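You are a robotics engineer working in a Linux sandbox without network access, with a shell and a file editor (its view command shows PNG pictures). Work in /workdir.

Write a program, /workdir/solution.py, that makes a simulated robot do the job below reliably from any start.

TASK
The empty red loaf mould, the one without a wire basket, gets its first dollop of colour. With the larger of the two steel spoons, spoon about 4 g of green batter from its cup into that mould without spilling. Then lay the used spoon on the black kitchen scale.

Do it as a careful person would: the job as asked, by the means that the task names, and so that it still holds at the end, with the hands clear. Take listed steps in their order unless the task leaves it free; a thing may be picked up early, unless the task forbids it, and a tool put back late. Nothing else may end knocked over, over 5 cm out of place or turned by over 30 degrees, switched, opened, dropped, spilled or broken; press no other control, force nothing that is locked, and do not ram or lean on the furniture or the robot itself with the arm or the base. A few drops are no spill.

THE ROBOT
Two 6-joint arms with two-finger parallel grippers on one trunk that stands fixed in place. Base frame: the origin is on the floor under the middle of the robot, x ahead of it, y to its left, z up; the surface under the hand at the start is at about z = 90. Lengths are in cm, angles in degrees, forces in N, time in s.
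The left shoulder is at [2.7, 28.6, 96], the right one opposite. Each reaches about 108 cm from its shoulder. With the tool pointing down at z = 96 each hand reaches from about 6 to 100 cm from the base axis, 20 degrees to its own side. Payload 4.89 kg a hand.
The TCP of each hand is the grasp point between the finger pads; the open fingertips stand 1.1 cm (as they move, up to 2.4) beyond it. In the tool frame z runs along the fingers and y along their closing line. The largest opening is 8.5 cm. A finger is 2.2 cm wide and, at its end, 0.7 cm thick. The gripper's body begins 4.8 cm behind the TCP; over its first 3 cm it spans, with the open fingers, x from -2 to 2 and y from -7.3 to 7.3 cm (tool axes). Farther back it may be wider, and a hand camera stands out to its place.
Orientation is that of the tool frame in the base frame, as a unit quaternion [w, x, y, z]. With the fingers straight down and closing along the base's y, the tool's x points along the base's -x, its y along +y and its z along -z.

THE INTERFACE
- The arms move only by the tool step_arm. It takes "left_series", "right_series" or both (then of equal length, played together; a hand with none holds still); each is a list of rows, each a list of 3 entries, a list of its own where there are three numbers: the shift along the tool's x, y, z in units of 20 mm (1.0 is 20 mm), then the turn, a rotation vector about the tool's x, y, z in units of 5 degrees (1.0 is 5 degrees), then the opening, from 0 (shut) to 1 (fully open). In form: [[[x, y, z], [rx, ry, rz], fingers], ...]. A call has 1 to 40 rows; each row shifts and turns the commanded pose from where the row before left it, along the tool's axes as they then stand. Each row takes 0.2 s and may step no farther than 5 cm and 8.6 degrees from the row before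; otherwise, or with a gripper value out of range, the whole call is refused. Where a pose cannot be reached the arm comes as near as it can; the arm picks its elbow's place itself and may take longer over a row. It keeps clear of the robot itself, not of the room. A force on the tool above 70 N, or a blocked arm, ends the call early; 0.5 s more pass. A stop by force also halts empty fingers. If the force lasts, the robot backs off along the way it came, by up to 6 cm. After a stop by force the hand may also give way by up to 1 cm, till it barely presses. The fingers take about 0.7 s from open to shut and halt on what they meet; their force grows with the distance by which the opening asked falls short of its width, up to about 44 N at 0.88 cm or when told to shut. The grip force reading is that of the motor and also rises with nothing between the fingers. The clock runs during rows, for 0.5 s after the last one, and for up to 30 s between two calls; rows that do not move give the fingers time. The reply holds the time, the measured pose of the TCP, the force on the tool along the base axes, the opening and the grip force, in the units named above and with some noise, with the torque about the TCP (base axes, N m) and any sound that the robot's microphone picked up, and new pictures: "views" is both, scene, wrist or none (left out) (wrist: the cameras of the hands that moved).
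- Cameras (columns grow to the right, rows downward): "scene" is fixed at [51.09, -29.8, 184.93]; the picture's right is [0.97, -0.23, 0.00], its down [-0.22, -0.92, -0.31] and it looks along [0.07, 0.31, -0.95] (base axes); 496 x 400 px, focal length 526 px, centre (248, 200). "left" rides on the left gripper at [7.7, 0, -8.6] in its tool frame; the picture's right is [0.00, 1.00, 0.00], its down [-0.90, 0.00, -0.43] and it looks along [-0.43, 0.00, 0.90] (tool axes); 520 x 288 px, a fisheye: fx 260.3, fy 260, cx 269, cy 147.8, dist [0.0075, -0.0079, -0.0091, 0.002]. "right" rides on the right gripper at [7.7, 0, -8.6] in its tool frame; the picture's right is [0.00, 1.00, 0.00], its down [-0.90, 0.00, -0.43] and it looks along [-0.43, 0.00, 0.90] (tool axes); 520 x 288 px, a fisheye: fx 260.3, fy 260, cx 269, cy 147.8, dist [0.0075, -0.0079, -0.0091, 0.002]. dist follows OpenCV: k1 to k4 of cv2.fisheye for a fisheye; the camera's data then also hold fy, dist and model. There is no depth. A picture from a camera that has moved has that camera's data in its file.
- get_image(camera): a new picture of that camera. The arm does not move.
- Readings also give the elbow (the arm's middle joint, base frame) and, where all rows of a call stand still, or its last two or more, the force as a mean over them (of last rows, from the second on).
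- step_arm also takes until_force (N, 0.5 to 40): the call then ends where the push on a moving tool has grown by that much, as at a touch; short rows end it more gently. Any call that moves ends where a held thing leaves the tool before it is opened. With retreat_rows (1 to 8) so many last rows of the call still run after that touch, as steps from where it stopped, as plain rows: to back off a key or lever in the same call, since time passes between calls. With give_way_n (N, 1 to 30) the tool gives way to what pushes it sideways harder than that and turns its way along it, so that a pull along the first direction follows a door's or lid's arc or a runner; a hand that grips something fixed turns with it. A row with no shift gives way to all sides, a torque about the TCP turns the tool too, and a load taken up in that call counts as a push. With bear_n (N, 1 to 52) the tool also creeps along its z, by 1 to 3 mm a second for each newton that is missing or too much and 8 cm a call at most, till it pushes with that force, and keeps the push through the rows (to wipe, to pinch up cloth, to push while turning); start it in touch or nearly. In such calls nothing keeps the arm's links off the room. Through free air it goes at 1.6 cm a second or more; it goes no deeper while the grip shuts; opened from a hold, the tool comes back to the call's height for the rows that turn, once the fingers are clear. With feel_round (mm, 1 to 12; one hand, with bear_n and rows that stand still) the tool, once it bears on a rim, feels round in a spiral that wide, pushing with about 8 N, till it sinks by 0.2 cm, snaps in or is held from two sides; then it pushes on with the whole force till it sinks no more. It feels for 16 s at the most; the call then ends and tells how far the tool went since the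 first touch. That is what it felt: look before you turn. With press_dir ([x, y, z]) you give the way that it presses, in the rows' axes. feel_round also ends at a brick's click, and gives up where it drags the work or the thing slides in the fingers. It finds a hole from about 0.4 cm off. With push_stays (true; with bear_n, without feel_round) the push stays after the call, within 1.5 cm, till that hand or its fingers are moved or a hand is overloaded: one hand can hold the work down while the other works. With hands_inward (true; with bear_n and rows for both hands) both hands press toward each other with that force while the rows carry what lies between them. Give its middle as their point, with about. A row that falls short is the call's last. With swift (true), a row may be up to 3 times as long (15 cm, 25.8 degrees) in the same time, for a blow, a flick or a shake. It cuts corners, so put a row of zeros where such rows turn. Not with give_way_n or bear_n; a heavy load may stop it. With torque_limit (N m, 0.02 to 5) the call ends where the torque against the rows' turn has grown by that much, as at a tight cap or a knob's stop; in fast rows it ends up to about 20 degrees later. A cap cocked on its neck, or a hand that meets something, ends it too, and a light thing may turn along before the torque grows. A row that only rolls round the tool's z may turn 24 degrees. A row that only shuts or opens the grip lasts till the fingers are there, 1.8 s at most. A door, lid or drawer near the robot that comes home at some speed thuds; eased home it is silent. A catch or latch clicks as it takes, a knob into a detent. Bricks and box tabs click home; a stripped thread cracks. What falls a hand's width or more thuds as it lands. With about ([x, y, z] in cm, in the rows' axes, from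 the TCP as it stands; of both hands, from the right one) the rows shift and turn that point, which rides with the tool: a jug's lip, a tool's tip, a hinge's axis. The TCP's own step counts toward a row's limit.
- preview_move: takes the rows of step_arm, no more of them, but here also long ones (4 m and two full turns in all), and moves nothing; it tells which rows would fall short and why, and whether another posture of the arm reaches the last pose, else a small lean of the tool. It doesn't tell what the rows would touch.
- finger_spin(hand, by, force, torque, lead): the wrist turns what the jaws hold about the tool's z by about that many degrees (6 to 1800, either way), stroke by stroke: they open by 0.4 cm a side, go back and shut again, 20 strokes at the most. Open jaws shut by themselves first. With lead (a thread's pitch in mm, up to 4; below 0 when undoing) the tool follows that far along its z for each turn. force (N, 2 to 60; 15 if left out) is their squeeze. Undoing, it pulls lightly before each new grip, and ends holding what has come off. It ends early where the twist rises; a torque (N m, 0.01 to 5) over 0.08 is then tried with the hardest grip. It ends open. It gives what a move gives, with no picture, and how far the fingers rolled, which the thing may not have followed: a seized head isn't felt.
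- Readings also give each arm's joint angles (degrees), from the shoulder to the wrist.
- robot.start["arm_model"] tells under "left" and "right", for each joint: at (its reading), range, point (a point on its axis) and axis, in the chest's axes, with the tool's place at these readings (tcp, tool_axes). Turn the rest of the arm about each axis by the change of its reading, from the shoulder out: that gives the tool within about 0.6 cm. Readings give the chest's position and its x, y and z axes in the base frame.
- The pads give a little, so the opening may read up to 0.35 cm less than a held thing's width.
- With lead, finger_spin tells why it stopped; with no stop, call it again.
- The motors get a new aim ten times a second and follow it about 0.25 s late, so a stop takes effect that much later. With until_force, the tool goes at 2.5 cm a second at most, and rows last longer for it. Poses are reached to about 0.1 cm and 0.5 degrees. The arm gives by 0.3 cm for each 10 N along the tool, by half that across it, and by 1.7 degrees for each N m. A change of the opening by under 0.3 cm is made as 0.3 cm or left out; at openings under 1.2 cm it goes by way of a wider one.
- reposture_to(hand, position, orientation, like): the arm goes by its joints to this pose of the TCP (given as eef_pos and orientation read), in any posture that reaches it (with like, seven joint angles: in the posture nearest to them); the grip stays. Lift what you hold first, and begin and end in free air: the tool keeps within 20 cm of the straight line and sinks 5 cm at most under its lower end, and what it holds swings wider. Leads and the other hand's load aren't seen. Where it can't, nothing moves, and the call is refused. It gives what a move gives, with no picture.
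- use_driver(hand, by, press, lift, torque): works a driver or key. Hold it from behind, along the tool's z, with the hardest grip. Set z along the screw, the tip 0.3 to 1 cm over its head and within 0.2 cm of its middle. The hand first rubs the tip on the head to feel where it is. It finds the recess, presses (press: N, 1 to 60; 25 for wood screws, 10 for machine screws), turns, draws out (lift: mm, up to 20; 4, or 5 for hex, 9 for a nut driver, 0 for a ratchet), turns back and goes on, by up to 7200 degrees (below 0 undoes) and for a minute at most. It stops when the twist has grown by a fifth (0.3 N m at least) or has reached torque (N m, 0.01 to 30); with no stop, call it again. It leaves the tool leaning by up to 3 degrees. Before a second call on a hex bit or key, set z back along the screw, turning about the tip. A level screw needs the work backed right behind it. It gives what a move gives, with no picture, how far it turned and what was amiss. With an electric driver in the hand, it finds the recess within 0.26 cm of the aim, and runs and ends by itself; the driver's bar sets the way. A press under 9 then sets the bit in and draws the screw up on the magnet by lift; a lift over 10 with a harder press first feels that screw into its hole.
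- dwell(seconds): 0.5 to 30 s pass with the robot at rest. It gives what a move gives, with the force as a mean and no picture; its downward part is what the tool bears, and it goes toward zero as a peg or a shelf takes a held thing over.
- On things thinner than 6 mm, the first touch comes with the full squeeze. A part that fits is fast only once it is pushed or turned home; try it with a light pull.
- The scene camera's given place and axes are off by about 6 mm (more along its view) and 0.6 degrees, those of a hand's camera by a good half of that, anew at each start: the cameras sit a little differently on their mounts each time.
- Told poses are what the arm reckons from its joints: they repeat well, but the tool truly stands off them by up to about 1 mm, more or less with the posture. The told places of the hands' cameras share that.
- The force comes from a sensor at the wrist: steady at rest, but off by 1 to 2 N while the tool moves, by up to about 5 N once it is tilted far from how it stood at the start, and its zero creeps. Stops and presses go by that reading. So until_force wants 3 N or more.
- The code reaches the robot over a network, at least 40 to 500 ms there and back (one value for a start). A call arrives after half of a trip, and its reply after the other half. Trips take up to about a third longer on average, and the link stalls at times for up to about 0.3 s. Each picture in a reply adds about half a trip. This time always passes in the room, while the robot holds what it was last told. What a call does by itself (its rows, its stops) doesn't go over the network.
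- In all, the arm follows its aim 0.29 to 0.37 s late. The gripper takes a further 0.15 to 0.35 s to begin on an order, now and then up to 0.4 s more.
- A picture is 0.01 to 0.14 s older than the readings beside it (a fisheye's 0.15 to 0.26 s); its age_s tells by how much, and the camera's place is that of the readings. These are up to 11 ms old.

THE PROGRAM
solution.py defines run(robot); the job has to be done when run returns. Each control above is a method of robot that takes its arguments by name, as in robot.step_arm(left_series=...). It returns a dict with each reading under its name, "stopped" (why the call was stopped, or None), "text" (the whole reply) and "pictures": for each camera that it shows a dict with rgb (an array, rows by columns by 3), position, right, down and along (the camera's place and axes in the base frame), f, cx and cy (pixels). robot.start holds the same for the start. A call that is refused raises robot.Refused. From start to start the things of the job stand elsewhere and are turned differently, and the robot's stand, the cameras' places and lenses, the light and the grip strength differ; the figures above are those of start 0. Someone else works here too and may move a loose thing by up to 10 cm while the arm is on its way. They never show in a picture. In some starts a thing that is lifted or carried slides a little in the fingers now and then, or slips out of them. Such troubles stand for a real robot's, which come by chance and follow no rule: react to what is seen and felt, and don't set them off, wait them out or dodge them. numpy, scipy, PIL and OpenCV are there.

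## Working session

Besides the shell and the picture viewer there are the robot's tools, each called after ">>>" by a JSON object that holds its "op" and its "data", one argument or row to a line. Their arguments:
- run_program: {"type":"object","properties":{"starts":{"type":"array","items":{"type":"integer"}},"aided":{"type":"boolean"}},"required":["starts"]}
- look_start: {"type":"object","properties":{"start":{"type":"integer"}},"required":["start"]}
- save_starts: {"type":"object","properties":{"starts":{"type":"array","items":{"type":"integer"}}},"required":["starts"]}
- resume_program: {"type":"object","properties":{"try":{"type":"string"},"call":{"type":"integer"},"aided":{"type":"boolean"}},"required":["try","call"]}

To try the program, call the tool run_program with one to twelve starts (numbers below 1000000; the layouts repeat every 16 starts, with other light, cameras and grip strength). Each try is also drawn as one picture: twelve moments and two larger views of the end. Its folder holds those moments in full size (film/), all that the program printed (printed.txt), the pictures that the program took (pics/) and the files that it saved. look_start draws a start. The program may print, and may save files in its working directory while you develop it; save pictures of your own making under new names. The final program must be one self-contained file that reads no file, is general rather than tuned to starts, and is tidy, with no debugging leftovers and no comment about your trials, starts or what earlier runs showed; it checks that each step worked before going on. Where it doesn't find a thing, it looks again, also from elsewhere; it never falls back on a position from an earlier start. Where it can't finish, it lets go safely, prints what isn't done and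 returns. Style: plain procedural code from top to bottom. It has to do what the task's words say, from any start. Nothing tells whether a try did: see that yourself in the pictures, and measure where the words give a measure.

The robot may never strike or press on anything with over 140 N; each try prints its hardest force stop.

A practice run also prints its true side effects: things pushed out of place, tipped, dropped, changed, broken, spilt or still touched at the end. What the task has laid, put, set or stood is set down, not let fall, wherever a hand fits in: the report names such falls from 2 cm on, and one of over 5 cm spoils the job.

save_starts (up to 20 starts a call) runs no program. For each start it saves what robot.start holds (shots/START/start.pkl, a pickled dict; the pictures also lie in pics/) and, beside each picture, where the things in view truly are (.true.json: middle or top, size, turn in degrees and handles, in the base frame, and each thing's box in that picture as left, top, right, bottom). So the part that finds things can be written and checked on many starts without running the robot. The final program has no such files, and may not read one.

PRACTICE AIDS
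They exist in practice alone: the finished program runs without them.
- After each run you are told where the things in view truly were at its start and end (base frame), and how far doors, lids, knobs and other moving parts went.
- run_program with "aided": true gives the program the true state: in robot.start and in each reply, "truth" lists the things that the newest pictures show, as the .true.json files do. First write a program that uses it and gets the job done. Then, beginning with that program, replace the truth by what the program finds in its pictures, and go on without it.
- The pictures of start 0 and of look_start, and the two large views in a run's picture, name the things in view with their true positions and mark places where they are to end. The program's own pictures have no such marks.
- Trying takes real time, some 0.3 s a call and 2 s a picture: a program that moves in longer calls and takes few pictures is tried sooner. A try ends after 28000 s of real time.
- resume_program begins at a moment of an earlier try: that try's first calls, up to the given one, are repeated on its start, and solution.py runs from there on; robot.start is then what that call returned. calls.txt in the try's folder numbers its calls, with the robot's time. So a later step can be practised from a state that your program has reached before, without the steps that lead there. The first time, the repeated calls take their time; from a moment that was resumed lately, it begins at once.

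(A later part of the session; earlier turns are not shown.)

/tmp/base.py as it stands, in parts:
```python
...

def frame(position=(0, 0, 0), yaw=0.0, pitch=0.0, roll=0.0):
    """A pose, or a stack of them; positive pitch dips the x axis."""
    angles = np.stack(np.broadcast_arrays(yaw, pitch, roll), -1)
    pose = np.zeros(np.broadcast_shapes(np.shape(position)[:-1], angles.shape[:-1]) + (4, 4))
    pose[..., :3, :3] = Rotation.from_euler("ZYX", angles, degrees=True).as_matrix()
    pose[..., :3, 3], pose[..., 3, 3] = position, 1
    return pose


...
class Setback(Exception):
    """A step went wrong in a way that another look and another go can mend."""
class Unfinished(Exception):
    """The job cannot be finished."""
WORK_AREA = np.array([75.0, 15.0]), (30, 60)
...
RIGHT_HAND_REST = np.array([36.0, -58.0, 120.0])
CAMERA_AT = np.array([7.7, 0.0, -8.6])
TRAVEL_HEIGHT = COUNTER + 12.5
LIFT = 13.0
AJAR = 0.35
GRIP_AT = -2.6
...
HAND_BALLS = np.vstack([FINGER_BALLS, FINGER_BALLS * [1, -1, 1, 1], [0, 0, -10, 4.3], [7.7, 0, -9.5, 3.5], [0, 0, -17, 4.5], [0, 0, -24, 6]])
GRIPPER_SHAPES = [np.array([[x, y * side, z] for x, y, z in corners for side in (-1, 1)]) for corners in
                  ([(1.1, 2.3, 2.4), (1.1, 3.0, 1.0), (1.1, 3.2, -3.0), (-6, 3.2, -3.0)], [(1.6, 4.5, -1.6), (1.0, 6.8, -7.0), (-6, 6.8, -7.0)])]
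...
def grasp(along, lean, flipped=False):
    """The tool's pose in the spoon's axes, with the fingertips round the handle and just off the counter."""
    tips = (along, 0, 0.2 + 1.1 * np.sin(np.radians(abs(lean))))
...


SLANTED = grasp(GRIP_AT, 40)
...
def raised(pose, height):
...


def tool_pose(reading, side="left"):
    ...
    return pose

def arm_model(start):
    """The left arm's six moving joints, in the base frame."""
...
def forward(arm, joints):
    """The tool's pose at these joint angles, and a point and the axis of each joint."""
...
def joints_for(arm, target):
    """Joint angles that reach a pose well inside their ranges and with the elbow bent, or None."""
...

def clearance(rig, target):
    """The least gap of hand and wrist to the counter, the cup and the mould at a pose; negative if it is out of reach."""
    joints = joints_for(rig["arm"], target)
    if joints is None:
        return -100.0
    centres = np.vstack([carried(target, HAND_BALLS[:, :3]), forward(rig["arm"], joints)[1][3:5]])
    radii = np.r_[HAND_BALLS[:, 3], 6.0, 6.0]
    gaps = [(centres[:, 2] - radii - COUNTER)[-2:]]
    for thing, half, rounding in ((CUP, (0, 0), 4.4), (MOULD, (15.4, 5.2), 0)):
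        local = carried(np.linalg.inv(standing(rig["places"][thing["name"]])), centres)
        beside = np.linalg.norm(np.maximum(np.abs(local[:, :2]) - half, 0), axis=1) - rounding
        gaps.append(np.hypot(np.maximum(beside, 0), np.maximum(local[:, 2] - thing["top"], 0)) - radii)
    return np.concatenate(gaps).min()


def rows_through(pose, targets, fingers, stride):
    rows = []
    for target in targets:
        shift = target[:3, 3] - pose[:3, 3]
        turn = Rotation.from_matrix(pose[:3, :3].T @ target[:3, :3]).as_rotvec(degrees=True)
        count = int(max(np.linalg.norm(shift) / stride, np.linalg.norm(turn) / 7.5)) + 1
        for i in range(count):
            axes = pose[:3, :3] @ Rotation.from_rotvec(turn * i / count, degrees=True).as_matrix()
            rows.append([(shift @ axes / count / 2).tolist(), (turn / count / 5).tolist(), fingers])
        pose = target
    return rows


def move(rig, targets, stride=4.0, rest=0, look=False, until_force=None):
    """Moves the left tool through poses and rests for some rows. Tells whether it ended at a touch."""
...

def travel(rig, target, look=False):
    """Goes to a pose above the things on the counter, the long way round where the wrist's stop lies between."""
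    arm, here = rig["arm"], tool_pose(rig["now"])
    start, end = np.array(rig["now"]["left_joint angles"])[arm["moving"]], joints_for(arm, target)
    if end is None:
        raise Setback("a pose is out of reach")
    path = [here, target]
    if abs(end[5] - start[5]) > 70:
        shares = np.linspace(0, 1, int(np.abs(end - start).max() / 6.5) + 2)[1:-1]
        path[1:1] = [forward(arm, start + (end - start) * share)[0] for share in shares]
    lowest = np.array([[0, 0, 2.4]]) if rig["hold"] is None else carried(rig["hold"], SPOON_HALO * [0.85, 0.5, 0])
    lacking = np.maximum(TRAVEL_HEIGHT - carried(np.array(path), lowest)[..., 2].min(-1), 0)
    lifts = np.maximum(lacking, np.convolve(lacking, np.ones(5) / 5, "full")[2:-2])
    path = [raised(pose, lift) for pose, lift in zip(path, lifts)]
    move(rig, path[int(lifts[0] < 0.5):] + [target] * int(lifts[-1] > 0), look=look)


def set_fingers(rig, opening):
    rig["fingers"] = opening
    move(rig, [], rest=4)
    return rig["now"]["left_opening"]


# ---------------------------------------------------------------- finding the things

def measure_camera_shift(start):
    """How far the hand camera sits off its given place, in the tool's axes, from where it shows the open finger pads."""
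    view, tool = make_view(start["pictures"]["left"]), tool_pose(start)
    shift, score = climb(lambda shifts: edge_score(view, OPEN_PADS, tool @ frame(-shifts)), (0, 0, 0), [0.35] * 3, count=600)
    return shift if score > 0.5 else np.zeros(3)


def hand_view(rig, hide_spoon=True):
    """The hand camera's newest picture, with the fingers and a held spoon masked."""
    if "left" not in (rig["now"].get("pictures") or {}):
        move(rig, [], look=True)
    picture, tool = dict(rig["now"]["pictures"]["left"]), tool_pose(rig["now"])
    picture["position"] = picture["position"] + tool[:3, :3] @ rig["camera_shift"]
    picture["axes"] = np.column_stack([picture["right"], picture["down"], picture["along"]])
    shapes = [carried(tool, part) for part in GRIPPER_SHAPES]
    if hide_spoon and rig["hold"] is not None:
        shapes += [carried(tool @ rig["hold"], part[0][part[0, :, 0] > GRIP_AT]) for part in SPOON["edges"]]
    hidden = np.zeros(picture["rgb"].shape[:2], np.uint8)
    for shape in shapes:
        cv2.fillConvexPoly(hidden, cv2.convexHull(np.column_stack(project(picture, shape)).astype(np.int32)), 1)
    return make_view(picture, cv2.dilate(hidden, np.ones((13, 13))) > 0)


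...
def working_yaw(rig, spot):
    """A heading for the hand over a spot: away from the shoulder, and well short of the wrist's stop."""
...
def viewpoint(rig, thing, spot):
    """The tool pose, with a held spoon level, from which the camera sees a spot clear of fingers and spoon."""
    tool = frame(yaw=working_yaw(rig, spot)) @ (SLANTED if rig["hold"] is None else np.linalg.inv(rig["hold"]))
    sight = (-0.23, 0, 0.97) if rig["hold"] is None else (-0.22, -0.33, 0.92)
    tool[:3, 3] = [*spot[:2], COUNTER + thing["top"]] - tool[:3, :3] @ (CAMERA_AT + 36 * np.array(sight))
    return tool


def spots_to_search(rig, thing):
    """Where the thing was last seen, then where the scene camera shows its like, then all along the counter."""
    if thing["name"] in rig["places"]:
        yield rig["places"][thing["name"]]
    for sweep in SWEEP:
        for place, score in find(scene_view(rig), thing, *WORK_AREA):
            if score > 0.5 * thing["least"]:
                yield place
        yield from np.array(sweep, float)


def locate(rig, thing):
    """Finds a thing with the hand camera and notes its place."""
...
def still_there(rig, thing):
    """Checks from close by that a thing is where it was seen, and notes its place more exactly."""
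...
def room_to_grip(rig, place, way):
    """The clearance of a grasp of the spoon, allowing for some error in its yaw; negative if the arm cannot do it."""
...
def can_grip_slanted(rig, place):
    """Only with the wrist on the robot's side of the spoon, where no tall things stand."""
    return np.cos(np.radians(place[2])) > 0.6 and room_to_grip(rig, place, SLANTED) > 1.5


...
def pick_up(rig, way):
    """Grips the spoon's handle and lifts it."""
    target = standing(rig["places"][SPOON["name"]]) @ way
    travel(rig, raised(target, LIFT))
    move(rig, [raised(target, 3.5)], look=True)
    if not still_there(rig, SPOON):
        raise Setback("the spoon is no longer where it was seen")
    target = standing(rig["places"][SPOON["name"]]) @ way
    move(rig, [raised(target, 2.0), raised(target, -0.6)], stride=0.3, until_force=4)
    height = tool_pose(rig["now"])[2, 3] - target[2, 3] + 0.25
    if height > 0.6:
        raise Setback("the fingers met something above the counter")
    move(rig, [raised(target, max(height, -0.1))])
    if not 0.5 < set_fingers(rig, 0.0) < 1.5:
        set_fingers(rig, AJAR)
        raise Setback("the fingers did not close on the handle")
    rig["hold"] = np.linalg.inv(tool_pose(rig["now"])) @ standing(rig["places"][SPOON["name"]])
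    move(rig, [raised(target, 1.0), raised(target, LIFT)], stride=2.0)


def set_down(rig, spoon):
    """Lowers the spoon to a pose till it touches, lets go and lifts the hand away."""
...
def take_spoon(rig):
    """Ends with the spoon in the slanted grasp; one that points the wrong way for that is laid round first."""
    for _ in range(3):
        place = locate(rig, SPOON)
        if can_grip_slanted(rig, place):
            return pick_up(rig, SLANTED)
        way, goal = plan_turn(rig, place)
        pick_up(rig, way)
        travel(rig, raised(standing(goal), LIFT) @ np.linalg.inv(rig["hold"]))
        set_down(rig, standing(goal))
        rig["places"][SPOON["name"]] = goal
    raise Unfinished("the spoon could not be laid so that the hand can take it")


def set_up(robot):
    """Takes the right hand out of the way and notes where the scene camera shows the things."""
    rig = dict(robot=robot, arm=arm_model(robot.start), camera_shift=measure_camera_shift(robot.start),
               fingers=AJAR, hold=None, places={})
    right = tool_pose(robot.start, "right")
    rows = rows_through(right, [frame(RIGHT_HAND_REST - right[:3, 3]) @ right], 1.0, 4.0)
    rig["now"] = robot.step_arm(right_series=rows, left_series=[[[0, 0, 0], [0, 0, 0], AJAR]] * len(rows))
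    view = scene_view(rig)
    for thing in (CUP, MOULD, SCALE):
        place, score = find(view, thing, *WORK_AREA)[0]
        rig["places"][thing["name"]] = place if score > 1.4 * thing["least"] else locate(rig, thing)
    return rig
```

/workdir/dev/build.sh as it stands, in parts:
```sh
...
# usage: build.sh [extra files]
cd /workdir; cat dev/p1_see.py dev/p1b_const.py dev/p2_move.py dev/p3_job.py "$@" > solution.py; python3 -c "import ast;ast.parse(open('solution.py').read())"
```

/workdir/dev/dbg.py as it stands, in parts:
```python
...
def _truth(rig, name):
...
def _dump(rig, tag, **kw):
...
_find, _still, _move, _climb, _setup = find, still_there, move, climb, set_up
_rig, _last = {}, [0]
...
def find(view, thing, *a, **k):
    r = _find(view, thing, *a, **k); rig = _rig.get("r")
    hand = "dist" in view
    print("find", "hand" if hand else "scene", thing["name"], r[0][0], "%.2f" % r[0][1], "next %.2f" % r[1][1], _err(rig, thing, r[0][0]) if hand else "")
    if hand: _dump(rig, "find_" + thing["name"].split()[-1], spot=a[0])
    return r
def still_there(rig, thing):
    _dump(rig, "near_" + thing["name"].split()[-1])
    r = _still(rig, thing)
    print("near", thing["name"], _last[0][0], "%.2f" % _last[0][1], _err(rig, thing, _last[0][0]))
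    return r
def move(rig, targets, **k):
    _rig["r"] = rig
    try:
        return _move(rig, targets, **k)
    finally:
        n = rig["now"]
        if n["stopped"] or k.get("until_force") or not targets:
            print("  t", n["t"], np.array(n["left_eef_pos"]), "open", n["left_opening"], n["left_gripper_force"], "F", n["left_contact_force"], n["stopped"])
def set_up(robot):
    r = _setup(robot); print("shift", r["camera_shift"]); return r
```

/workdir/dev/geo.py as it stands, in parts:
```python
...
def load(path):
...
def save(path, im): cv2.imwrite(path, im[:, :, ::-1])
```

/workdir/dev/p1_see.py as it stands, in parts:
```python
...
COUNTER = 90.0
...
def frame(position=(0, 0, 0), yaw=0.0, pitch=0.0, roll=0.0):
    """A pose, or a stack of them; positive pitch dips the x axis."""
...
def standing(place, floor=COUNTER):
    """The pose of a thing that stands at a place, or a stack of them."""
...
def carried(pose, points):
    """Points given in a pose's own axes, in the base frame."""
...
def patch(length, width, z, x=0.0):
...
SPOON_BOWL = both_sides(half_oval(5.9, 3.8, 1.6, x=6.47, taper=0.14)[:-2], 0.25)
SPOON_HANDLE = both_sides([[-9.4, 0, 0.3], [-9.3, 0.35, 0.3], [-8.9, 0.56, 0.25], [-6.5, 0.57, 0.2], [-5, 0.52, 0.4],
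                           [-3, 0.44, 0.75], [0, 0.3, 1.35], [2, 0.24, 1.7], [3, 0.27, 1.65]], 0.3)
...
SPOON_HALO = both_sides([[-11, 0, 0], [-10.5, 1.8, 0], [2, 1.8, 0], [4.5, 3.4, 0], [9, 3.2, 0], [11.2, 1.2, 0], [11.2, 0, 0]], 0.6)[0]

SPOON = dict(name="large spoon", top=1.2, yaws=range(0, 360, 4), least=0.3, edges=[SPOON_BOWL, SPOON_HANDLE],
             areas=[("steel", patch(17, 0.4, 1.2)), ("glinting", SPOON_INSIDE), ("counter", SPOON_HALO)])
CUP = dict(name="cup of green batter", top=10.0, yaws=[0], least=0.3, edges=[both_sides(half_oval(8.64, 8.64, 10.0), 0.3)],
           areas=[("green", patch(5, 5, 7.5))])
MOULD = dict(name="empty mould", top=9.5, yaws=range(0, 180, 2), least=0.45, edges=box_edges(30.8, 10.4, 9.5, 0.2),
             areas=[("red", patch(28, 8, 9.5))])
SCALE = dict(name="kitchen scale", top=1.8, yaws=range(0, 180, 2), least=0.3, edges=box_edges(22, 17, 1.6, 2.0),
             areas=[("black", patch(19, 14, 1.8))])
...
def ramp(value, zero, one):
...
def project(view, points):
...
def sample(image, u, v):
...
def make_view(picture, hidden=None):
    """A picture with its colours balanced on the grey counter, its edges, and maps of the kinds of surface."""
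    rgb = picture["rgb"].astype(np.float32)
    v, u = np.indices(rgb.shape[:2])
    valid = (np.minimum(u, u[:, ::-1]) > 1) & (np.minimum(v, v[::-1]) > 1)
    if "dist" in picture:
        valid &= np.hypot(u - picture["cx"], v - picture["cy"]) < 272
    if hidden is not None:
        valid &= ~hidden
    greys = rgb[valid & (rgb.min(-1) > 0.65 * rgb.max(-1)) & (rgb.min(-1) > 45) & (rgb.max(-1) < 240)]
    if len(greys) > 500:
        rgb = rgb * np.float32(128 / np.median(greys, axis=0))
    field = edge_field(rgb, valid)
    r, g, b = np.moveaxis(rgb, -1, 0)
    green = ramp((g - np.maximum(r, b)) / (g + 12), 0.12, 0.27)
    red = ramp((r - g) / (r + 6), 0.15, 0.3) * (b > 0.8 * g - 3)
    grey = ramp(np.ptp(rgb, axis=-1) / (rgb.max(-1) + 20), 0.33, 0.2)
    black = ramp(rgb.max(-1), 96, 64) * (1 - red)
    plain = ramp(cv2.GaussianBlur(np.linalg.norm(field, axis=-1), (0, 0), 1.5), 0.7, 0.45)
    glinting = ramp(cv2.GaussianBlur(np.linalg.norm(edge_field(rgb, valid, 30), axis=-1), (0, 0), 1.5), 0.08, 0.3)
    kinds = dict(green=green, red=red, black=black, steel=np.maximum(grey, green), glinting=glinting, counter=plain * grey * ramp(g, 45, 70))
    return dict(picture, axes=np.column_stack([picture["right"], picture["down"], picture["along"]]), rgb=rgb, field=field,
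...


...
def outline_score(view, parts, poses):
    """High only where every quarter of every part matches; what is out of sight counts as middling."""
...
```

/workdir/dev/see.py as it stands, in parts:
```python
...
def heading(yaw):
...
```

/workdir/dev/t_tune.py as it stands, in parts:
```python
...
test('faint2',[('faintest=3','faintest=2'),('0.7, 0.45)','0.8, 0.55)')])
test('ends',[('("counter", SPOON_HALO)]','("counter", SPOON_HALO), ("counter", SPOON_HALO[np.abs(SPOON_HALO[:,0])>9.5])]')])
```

View /workdir/v/a.png

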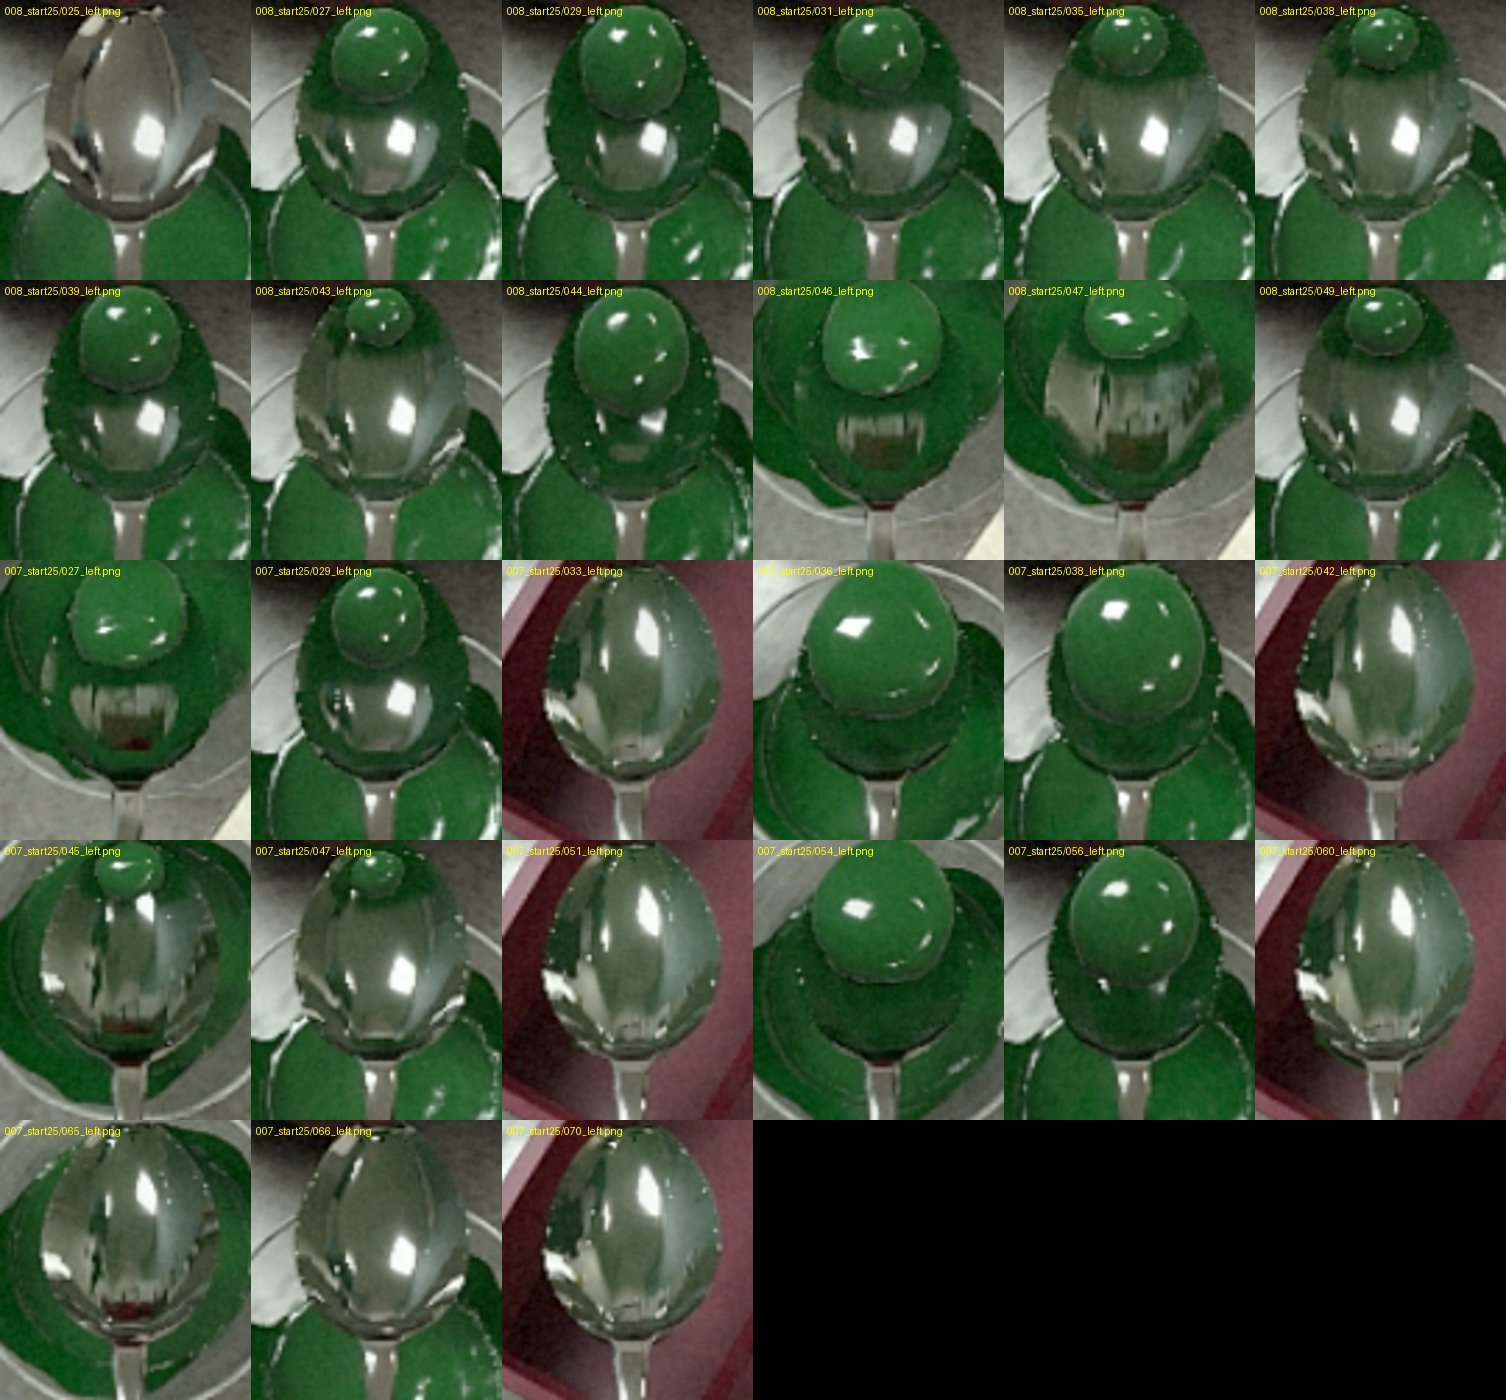

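```bash
cd /workdir; python3 - <<'E'
s=open('dev/p1_see.py').read()
s=s.replace('''    glinting = ramp(''','''    steel = np.maximum(grey, green)
    glinting = steel * ramp(''').replace("steel=np.maximum(grey, green)","steel=steel")
s=s.replace('''("counter", SPOON_HALO)])''','''("counter", SPOON_HALO),
                    ("counter", SPOON_HALO[np.abs(SPOON_HALO[:, 0]) > 9.5])])''')
s=s.replace("yaws=range(0, 360, 4), least=0.3","yaws=range(0, 360, 4), least=0.22")
s=s.replace('''areas=[("green", patch(5, 5, 7.5))])''','''areas=[("batter", patch(5, 5, 7.5))])''')
s=s.replace("kinds = dict(green=green,","batter = cv2.dilate(green, np.ones((15, 15))) * np.maximum(green, ramp(g, 130, 170))\n    kinds = dict(green=green, batter=batter,")
open('dev/p1_see.py','w').write(s)

s=open('dev/p1b_const.py').read()
s=s[:s.index('GRIPPER_SHAPES')]+'''FINGER_SHAPES = [np.array([[x, y, z] for x in (-1.1, 1.1) for y, z in ((1.5, 2.3), (2.3, 2.3), (2.8, 1.0), (2.9, -3.0), (1.5, -3.0))]),
                 np.array([[x, y, z] for x in (-2.0, 1.6) for y, z in ((1.4, -2.0), (4.3, -1.9), (6.5, -7.0), (0.0, -7.0), (0.0, -4.8))])]
BOWL = np.array([6.45, 0.0, 1.6])
WANTED = 4.0
'''
s=s.replace("TRAVEL_HEIGHT = COUNTER + 12.5\n","")
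open('dev/p1b_const.py','w').write(s)

s=open('dev/p2_move.py').read()
a=s.index('def clearance(');b=s.index('def rows_through')
s=s[:a]+'''def distances_beside(rig, points):
    """For the cup and for the mould, how far each point lies from it as seen from above."""
    distances = []
    for thing, half, rounding in ((CUP, (0, 0), 4.4), (MOULD, (15.4, 5.2), 0)):
        local = carried(np.linalg.inv(standing(rig["places"].get(thing["name"], (0, 0, 0)))), points)
        distances.append(np.linalg.norm(np.maximum(np.abs(local[..., :2]) - half, 0), axis=-1) - rounding)
    return np.maximum(distances, 0)


def clearance(rig, target):
    """The least gap of the wrist to the counter, and of hand and wrist to cup and mould; far below zero if out of reach."""
    joints = joints_for(rig["arm"], target)
    if joints is None:
        return -100.0
    centres = np.vstack([carried(target, HAND_BALLS[:, :3]), forward(rig["arm"], joints)[1][3:5]])
    radii, heights = np.r_[HAND_BALLS[:, 3], 6.0, 6.0], centres[:, 2] - COUNTER
    gaps = np.hypot(distances_beside(rig, centres), np.maximum(heights - CUP["top"], 0)) - radii
    return min(gaps.min(), (heights - radii)[-2:].min())


'''+s[b:]
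a=s.index('def travel(');b=s.index('def set_fingers')
s=s[:a]+'''def travel(rig, target, look=False):
    """Goes to a pose, rising over cup and mould, and the long way round where the wrist's stop lies between."""
    arm, here = rig["arm"], tool_pose(rig["now"])
    start, end = np.array(rig["now"]["left_joint angles"])[arm["moving"]], joints_for(arm, target)
    if end is None:
        raise Setback("a pose is out of reach")
    count = int(max(np.abs(end - start).max() / 6, np.linalg.norm(target[:3, 3] - here[:3, 3]) / 3)) + 1
    shares = np.linspace(0, 1, count + 1)[:, None]
    path = frame(here[:3, 3] + shares * (target[:3, 3] - here[:3, 3]))
    if abs(end[5] - start[5]) > 70:
        path[:, :3, :3] = [forward(arm, joints)[0][:3, :3] for joints in start + shares * (end - start)]
        path[0], path[-1] = here, target
    else:
        turn = Rotation.from_matrix(target[:3, :3] @ here[:3, :3].T).as_rotvec()
        path[:, :3, :3] = Rotation.from_rotvec(shares * turn).as_matrix() @ here[:3, :3]
    low = np.array([[0, 0, 2.4]])
    if rig["hold"] is not None:
        low = np.vstack([low, carried(rig["hold"], patch(18.9, 2, 0))])
    points = carried(path, low)
    needed = COUNTER + np.clip(15 - distances_beside(rig, points).min(0), 2.5, 11.5)
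    lifts = np.maximum(needed - points[..., 2], 0).max(-1)
    lifts = np.max(lifts - 1.5 * np.abs(shares - shares.T) * count, axis=1)
    path = [raised(pose, lift) for pose, lift in zip(path, lifts)]
    move(rig, path[int(lifts[0] < 0.3):] + [target] * int(lifts[-1] > 0), look=look)


'''+s[b:]
s=s.replace('''    shapes = [carried(tool, part) for part in GRIPPER_SHAPES]
''','''    inward = np.array([0, (3.0 - rig["now"]["left_opening"]) / 2, 0])
    shapes = [carried(tool, (part - inward) * [1, side, 1]) for part in FINGER_SHAPES for side in (-1, 1)]
''').replace("np.ones((13, 13))","np.ones((9, 9))")
s=s.replace('''(-0.22, -0.33, 0.92)''','''(-0.22, 0.33 if spot[0] < WORK_AREA[0][0] else -0.33, 0.92)''')
s=s.replace('''            if score > 0.5 * thing["least"]:
                yield place''','''            if score > 0.5 * thing["least"] and np.linalg.norm(place[:2] - rig["arm"]["points"][0, :2]) < 106:
                yield place''')
s+='''

def measure_hold(rig):
    """Notes how the spoon now sits in the fingers: it may have slid, dipped or rolled about the grip."""
    view, tool, pivot = hand_view(rig, hide_spoon=False), tool_pose(rig["now"]), frame((GRIP_AT, 0, 0.8))
    parts, likely = [SPOON_BOWL, SPOON_HANDLE[:, SPOON_HANDLE[0, :, 0] > GRIP_AT + 1.5]], np.array([0.7, 0.1, 0.25, 1.0, 7.0, 10.0])

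    def holds(slips):
        return np.linalg.inv(SLANTED) @ pivot @ frame(slips[..., :3], *slips[..., 3:].T) @ np.linalg.inv(pivot)

    def score(slips):
        return outline_score(view, parts, tool @ holds(slips)) - 0.015 * np.log1p((slips / likely) ** 2).sum(-1)

    slip, match = max((climb(score, rig["slip"] * keep + [0, 0, 0, 0, dip, 0], likely * 0.7, count=600)
                       for keep, dip in ((1, 0), (0, 0), (1, 10), (1, 25))), key=lambda fit: fit[1])
    if match > 0.3:
        rig["slip"], rig["hold"] = slip, holds(slip)
    return match > 0.3


def measure_load(rig):
    """The grams of batter on the level spoon, from the size of the blob: a light green oval in its own dark reflection."""
    view, spoon = hand_view(rig, hide_spoon=False), tool_pose(rig["now"]) @ rig["hold"]
    angles = np.linspace(0, 2 * np.pi, 48, endpoint=False)
    light = cv2.GaussianBlur(np.log(view["rgb"].sum(-1) + 20), (0, 0), 0.7)
    (u0, u1, _), (v0, _, v1) = project(view, carried(spoon, np.array([[7.8, 0, 1.6], [7.8, -1, 1.6], [8.8, 0, 1.6]])))
    per_cm = abs(u1 - u0)

    def score(ovals):
        u, v, across, along = (ovals[:, [i]] for i in range(4))

        def ring(image, share, beyond):
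            return sample(image, u + (share * across + beyond) * np.cos(angles), v + (share * along + beyond) * np.sin(angles))

        step = np.tanh((ring(light, 1, -1.2) - ring(light, 1, 1.2)) / 0.15) * ring(view["valid"], 1, 1.2)
        green = np.mean([ring(view["kinds"]["green"], share, beyond) for share, beyond in ((0.4, 0), (0.8, 0), (1, 2))], axis=(0, 2))
        shapely = (np.abs(np.log(np.abs(along / across) + 1e-6)) < 0.3) & (across > 0.5 * per_cm) & (np.hypot(u - u0, v - v0) < 1.8 * per_cm)
        return step.mean(-1) * green * shapely[:, 0]

    oval, match = max((climb(score, (u0, v1 + (radius - 0.6) * per_cm, radius * per_cm, radius * per_cm), (3, 4, 1.5, 1.5))
                       for radius in (0.7, 1.0, 1.3, 1.6)), key=lambda fit: fit[1])
    return 0.0 if match < 0.3 else 4.0 * (4 * oval[2] * oval[3] / per_cm ** 2 / 5.0) ** 1.2
'''
open('dev/p2_move.py','w').write(s)

s=open('dev/p3_job.py').read()
s=s.replace('''    move(rig, [raised(target, 1.0), raised(target, LIFT)], stride=2.0)''','''    rig["slip"] = np.zeros(6)
    move(rig, [raised(target, 1.0), raised(target, 3.0)], stride=2.0)''')
s=s.replace('''    """Only with the wrist on the robot's side of the spoon, where no tall things stand."""
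    return np.cos(np.radians(place[2])) > 0.6 and room_to_grip(rig, place, SLANTED) > 1.5''','''    """Only with the wrist on the robot's side of the spoon, where no tall things stand, and on the working side of its stop."""
    off_working = (place[2] - working_yaw(rig, place) + 180) % 360 - 180
    return np.cos(np.radians(place[2])) > 0.55 and off_working < 30 and room_to_grip(rig, place, SLANTED) > 1.5''')
s=s.replace('''        if can_grip_slanted(rig, place):
            return''','''        if can_grip_slanted(rig, place) and not rig.pop("missed", False):
            return''')
s=s.replace('''        set_fingers(rig, AJAR)
        raise Setback("the fingers did not''','''        rig["missed"] = way is SLANTED
        raise Setback("the fingers did not''')
s=s.replace('''raised(standing(goal), LIFT) @''','''raised(standing(goal), 3.0) @''')
a=s.index('def set_up(')
s=s[:a]+'''# ---------------------------------------------------------------- spooning

def tool_for(rig, spot, yaw, ahead, height, pitch=0.0, roll=0.0):
    """The tool pose that puts the middle of the spoon's bowl `ahead` of a spot and at a height over the counter."""
    bowl = standing([*spot[:2], yaw]) @ frame((ahead, 0, height), 0, pitch, roll)
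    return bowl @ frame(-BOWL) @ np.linalg.inv(rig["hold"])


def stroke(rig, spot, yaw, keys):
    """Moves the bowl through keys (rows, ahead, height, pitch, roll), starting at the first, and takes a picture."""
    keys = np.array(keys, float)
    path = [tool_for(rig, spot, yaw, *values) for last, key in zip(keys, keys[1:])
            for values in np.linspace(last[1:], key[1:], int(key[0]) + 1)[1:]]
    move(rig, path, look=True)


def hover_over(rig, thing, plan):
    """Brings the level bowl over a thing, making sure of the thing's place and of the grip there. Gives the spot and heading."""
    for _ in range(5):
        spot, yaw, key = plan(rig)
        travel(rig, tool_for(rig, spot, yaw, *key), look=True)
        measure_hold(rig)
        if still_there(rig, thing):
            spot, yaw, key = plan(rig)
            move(rig, [tool_for(rig, spot, yaw, *key)])
            return spot, yaw
        locate(rig, thing)
    raise Unfinished(f"the {thing['name']} does not stay where it is seen")


def plan_dip(rig):
    cup = rig["places"][CUP["name"]]
    return cup, working_yaw(rig, cup), (-1.0, 13.5)


def scoop(rig):
    """Dips the spoon till it brings up the wanted amount. The batter runs off on the way up, so a quicker lift keeps more."""
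    rows = 10
    for attempt in range(6):
        spot, yaw = hover_over(rig, CUP, plan_dip)
        stroke(rig, spot, yaw, [(0, -1.0, 13.5, 0, 0), (8, -1.0, 13, 50, 0), (6, 0.8, 5, 50, 0), (2, 0.8, 5, 50, 0),
                                (rows, -1.0, 13, 50, 0), (8, -1.0, 13.5, 0, 0)])
        measure_hold(rig)
        grams = measure_load(rig)
        if abs(grams - WANTED) < 0.6 + 0.15 * attempt:
            return
        rows = int(np.clip(round((rows + 6) * (max(grams, 1) / WANTED) ** 1.0 - 6), 3, 30))
    raise Unfinished("the spoon does not bring up the right amount of batter")


POUR = [(0, 0, 13.7, 0, 0), (6, 0, 8.7, 25, 0), (12, 0, 7.2, 45, 80), (15, 0, 7.2, 45, 80), (12, 0, 8.7, 25, 0), (6, 0, 13.7, 0, 0)]


def plan_pour(rig):
    """A spot on the mould's middle line and a heading at which the arm can do the whole pour."""
    mould = standing(rig["places"][MOULD["name"]])
    for along in (0, 4, -4, 8, -8):
        spot = carried(mould, np.array([[along, 0, 0]]))[0]
        for yaw in working_yaw(rig, spot) + np.array([0, 10, -10, 18]):
            if min(clearance(rig, tool_for(rig, spot, yaw, *key[1:])) for key in POUR[:3]) > 0.3:
                return spot, yaw, POUR[0][1:]
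    raise Unfinished("the arm cannot reach into the mould")


def pour(rig):
    for _ in range(3):
        spot, yaw = hover_over(rig, MOULD, plan_pour)
        rig["served"] = True
        stroke(rig, spot, yaw, POUR)
        measure_hold(rig)
        if measure_load(rig) == 0:
            return
    raise Unfinished("the batter does not come off the spoon")


def plan_lay(rig):
    """The middle of the pan, which lies away from the display, and a slant across it that leaves the wrist room."""
    scale = standing(rig["places"][SCALE["name"]])
    pan = max(carried(scale, np.array([[1.8, 0, 0], [-1.8, 0, 0]])), key=lambda point: point[0])
    hold = np.linalg.inv(rig["hold"])
    yaw = max((-50, -55, -45, -60, -65, -70, -40, -80),
              key=lambda yaw: min(clearance(rig, standing([*pan[:2], yaw], COUNTER + SCALE["top"]) @ hold), 2.0))
    return pan, yaw, (BOWL[0], 14.0)


def lay_on_scale(rig):
    pan, yaw = hover_over(rig, SCALE, plan_lay)
    set_down(rig, standing([*pan[:2], yaw], COUNTER + SCALE["top"]))
    move(rig, [], look=True)


# ---------------------------------------------------------------- the job

def set_up(robot):
    """Takes the right hand out of the way and sets the left fingers ajar."""
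    rig = dict(robot=robot, arm=arm_model(robot.start), camera_shift=measure_camera_shift(robot.start),
               fingers=AJAR, hold=None, slip=np.zeros(6), places={}, served=False)
    right = tool_pose(robot.start, "right")
    rows = rows_through(right, [frame(RIGHT_HAND_REST - right[:3, 3]) @ right], 1.0, 4.0)
    rig["now"] = robot.step_arm(right_series=rows, left_series=[[[0, 0, 0], [0, 0, 0], AJAR]] * len(rows))
    return rig


def back_off(rig):
    """Lifts the hand straight up above the things, and opens it if it is empty."""
    if rig["hold"] is None:
        set_fingers(rig, AJAR)
    here = tool_pose(rig["now"])
    move(rig, [raised(here, max(COUNTER + 17 - here[2, 3], 0))], stride=2.0)


def run(robot):
    rig = set_up(robot)
    for attempt in range(8):
        try:
            if attempt:
                back_off(rig)
            for thing in (SCALE, MOULD, CUP):
                if thing["name"] not in rig["places"]:
                    locate(rig, thing)
            if rig["hold"] is None:
                take_spoon(rig)
            if not rig["served"]:
                scoop(rig)
                pour(rig)
            lay_on_scale(rig)
            return
        except Setback as setback:
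            print("Setback:", setback)
'''
open('dev/p3_job.py','w').write(s)

s=open('dev/dbg.py').read()
s=s.replace('''    print("find",''','''    _log("find",''').replace('''    print("near",''','''    _log("near",''').replace('''print("  t",''','''_log("  t",''').replace('print("shift"','_log("shift"').replace('n["stopped"])','str(n["stopped"])[:60])')
s+='''
def _log(*a):
    open("log.txt", "a").write(" ".join(map(str, a)) + "\\n")
_mh, _ml = measure_hold, measure_load
def measure_hold(rig):
    _dump(rig, "hold")
    r = _mh(rig); t = _truth(rig, "spoon"); P = tool_pose(rig["now"]) @ rig["hold"]
    _log("hold t", rig["now"]["t"], r, rig["slip"], "%.2f" % _fits[-1], "open", rig["now"]["left_opening"], *(("centre err", carried(P, np.array([[0, 0, .9]]))[0] - t["centre"], "tilt", t["tilt"], "est %.0f" % np.degrees(np.arccos(P[2, 2]))) if t else ()))
    return r
def measure_load(rig):
    _dump(rig, "load")
    r = _ml(rig); _log("load %.2f" % r, "%.2f" % _fits[-1]); print("load %.2f" % r, end="; "); return r
_fits = []
def climb(*a, **k):
    r = _climb(*a, **k); _last[0] = r; _hist.append(r[1]); _fits.append(max(_hist[-4:])); return r
_hist = []
'''
open('dev/dbg.py','w').write(s)
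E
dev/build.sh; cp solution.py /tmp/base.py
cat > dev/t_hold.py <<'E'
import sys, pickle, glob, time
sys.path.insert(0,'dev'); import geo
exec(open('/tmp/base.py').read())
np.set_printoptions(precision=2, suppress=True, linewidth=200)
out=[]
for f in sys.argv[1:]:
    rig=pickle.load(open(f,'rb')); rig.setdefault('slip',np.zeros(6))
    if rig['hold'] is None: continue
    t=next(t for t in rig['now']['truth'] if t['name']=='spoon'); t0=time.time()
    ok=measure_hold(rig); P=tool_pose(rig['now'])@rig['hold']; v=hand_view(rig,False)
    pts=carried(P,np.vstack([SPOON_BOWL[0],SPOON_HANDLE[0]]))
    print(f[9:],ok,rig['slip'],'%.2f'%outline_score(v,[SPOON_BOWL],P[None])[0],'err',carried(P,np.array([[0,0,.9]]))[0]-t['centre'],'tilt',t['tilt'],'%.0f'%np.degrees(np.arccos(P[2,2])),'%.1fs'%(time.time()-t0))
    im=cv2.resize(np.clip(v['rgb'][:200,200:340],0,255).astype(np.uint8),None,fx=2.5,fy=2.5,interpolation=cv2.INTER_CUBIC)
    for u,w in zip(*project(v,pts)): cv2.circle(im,(int((u-199.5)*2.5),int((w+.5)*2.5)),1,(255,0,0),-1)
    out.append(im)
out+=[out[0]*0]*(-len(out)%5)
geo.save('v/a.png',np.vstack([np.hstack(out[i:i+5]) for i in range(0,len(out),5)]))
E
python3 dev/t_hold.py runs/011_start{0,11,14}/d*_{hold,find_mould,find_scale}.pkl runs/011_start11/d*batter.pkl
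```

```text
start0/d05_hold.pkl True [ -0.22   0.19   0.02  -0.91  -5.35 -11.42] 0.41 err [-0.12  0.36  0.24] tilt 14 13 0.4s
start0/d06_find_mould.pkl True [ -0.05   0.25   0.09  -2.19  -0.11 -13.41] 0.63 err [0.05 0.25 0.05] tilt 14 13 0.4s
start0/d07_find_scale.pkl True [  0.52   0.02  -0.1   -0.37   2.94 -23.43] 0.67 err [ 0.2  -0.32 -0.3 ] tilt 14 23 0.4s
start11/d05_hold.pkl True [-0.13  0.03  0.05  0.27 -0.6  -1.07] 0.69 err [ 0.12 -0.05  0.03] tilt 3 1 0.5s
start11/d06_find_mould.pkl True [-0.42  0.09  0.25  0.81  9.11 -1.59] 0.52 err [ 0.21 -0.13  0.3 ] tilt 8 9 0.6s
start11/d07_find_scale.pkl True [-0.79  0.   -0.    1.5   6.45  1.55] 0.78 err [-0.08  0.07  0.14] tilt 8 7 0.4s
start14/d08_hold.pkl True [-0.41 -0.11  0.06  0.46 -1.03  2.05] 0.70 err [ 0.   -0.06  0.14] tilt 4 2 0.4s
start14/d09_find_mould.pkl True [-0.35 -0.   -0.06  0.36 -1.1   6.14] 0.68 err [ 0.08 -0.11  0.04] tilt 4 6 0.5s
start14/d10_find_scale.pkl True [-0.48  0.04 -0.03 -0.07 -1.52  2.29] 0.77 err [-0.03  0.04  0.13] tilt 4 3 0.7s
start11/d08_find_batter.pkl True [-0.67  0.11  0.01  0.76  6.94  1.47] 0.71 err [0.03 0.07 0.17] tilt 8 7 0.6s
```

View /workdir/v/a.png

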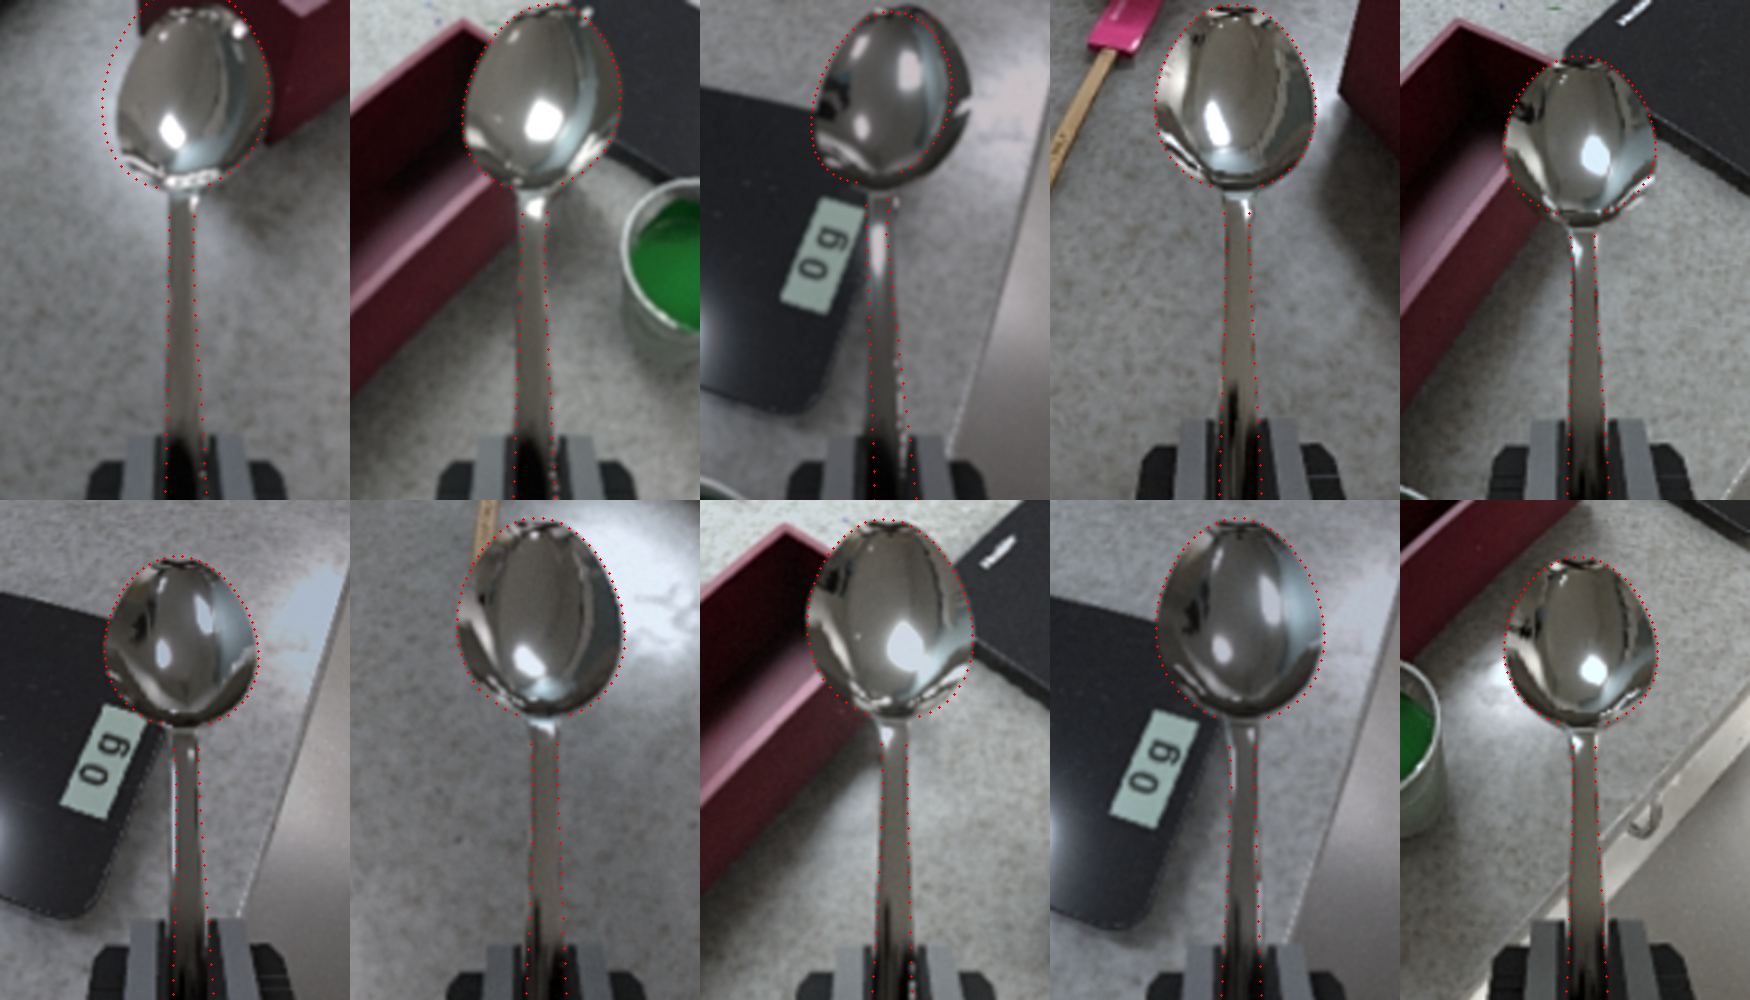

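```bash
cd /workdir; cat > dev/t_load0.py <<'E'
import sys, pickle, glob, time
sys.path.insert(0,'dev'); import geo
src=open('/tmp/base.py').read().replace("    return 0.0 if match < 0.3","    global LAST; LAST=(oval,match,per_cm)\n    return 0.0 if match < 0.3")
exec(src)
np.set_printoptions(precision=2, suppress=True, linewidth=200)
out=[]
def rig_of(f):
    if f.endswith('pkl'): return pickle.load(open(f,'rb'))
    c=geo.load(f); y=c['right']; z=0.902*c['along']-0.4318*c['down']; z/=np.linalg.norm(z); R=np.column_stack([np.cross(y,z),y,z])
    now={'left_eef_pos':c['position']-R@CAMERA_AT,'left_orientation':np.roll(Rotation.from_matrix(R).as_quat(),1),'left_opening':1.0,'pictures':{'left':c}}
    rig=dict(now=now,camera_shift=np.array([.72,.46,-.72]),hold=np.linalg.inv(grasp(-3,35)),slip=np.array([0,0,0,0,-5.,0])); return rig
for f in sys.argv[1:]:
    rig=rig_of(f); t0=time.time()
    g=measure_load(rig); o,m,pc=LAST; v=hand_view(rig,False)
    im=cv2.resize(np.clip(v['rgb'][:110,215:320]*1.3,0,255).astype(np.uint8),None,fx=2.1,fy=2.1,interpolation=cv2.INTER_CUBIC)
    for a in np.linspace(0,6.28,24): cv2.circle(im,(int((o[0]+o[2]*np.cos(a)-214.5)*2.1),int((o[1]+o[3]*np.sin(a)+.5)*2.1)),1,(255,0,0),-1)
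    cv2.putText(im,'%.1fg m%.2f %.2fx%.2f'%(g,m,2*o[2]/pc,2*o[3]/pc),(3,222),0,.5,(255,255,0)); cv2.putText(im,f[5:].replace('pics/','').replace('_start','/')[:16],(3,204),0,.5,(255,255,0))
    out.append(im)
out+=[out[0]*0]*(-len(out)%7)
geo.save('v/a.png',np.vstack([np.hstack(out[i:i+7]) for i in range(0,len(out),7)]))
E
python3 dev/t_load0.py runs/008_start25/pics/0{25,27,29,31,35,38,39,43,44,49}_left.png runs/007_start25/pics/0{29,33,38,42,47,51,56,60,66,70}_left.png
```

```text
(no output)
```

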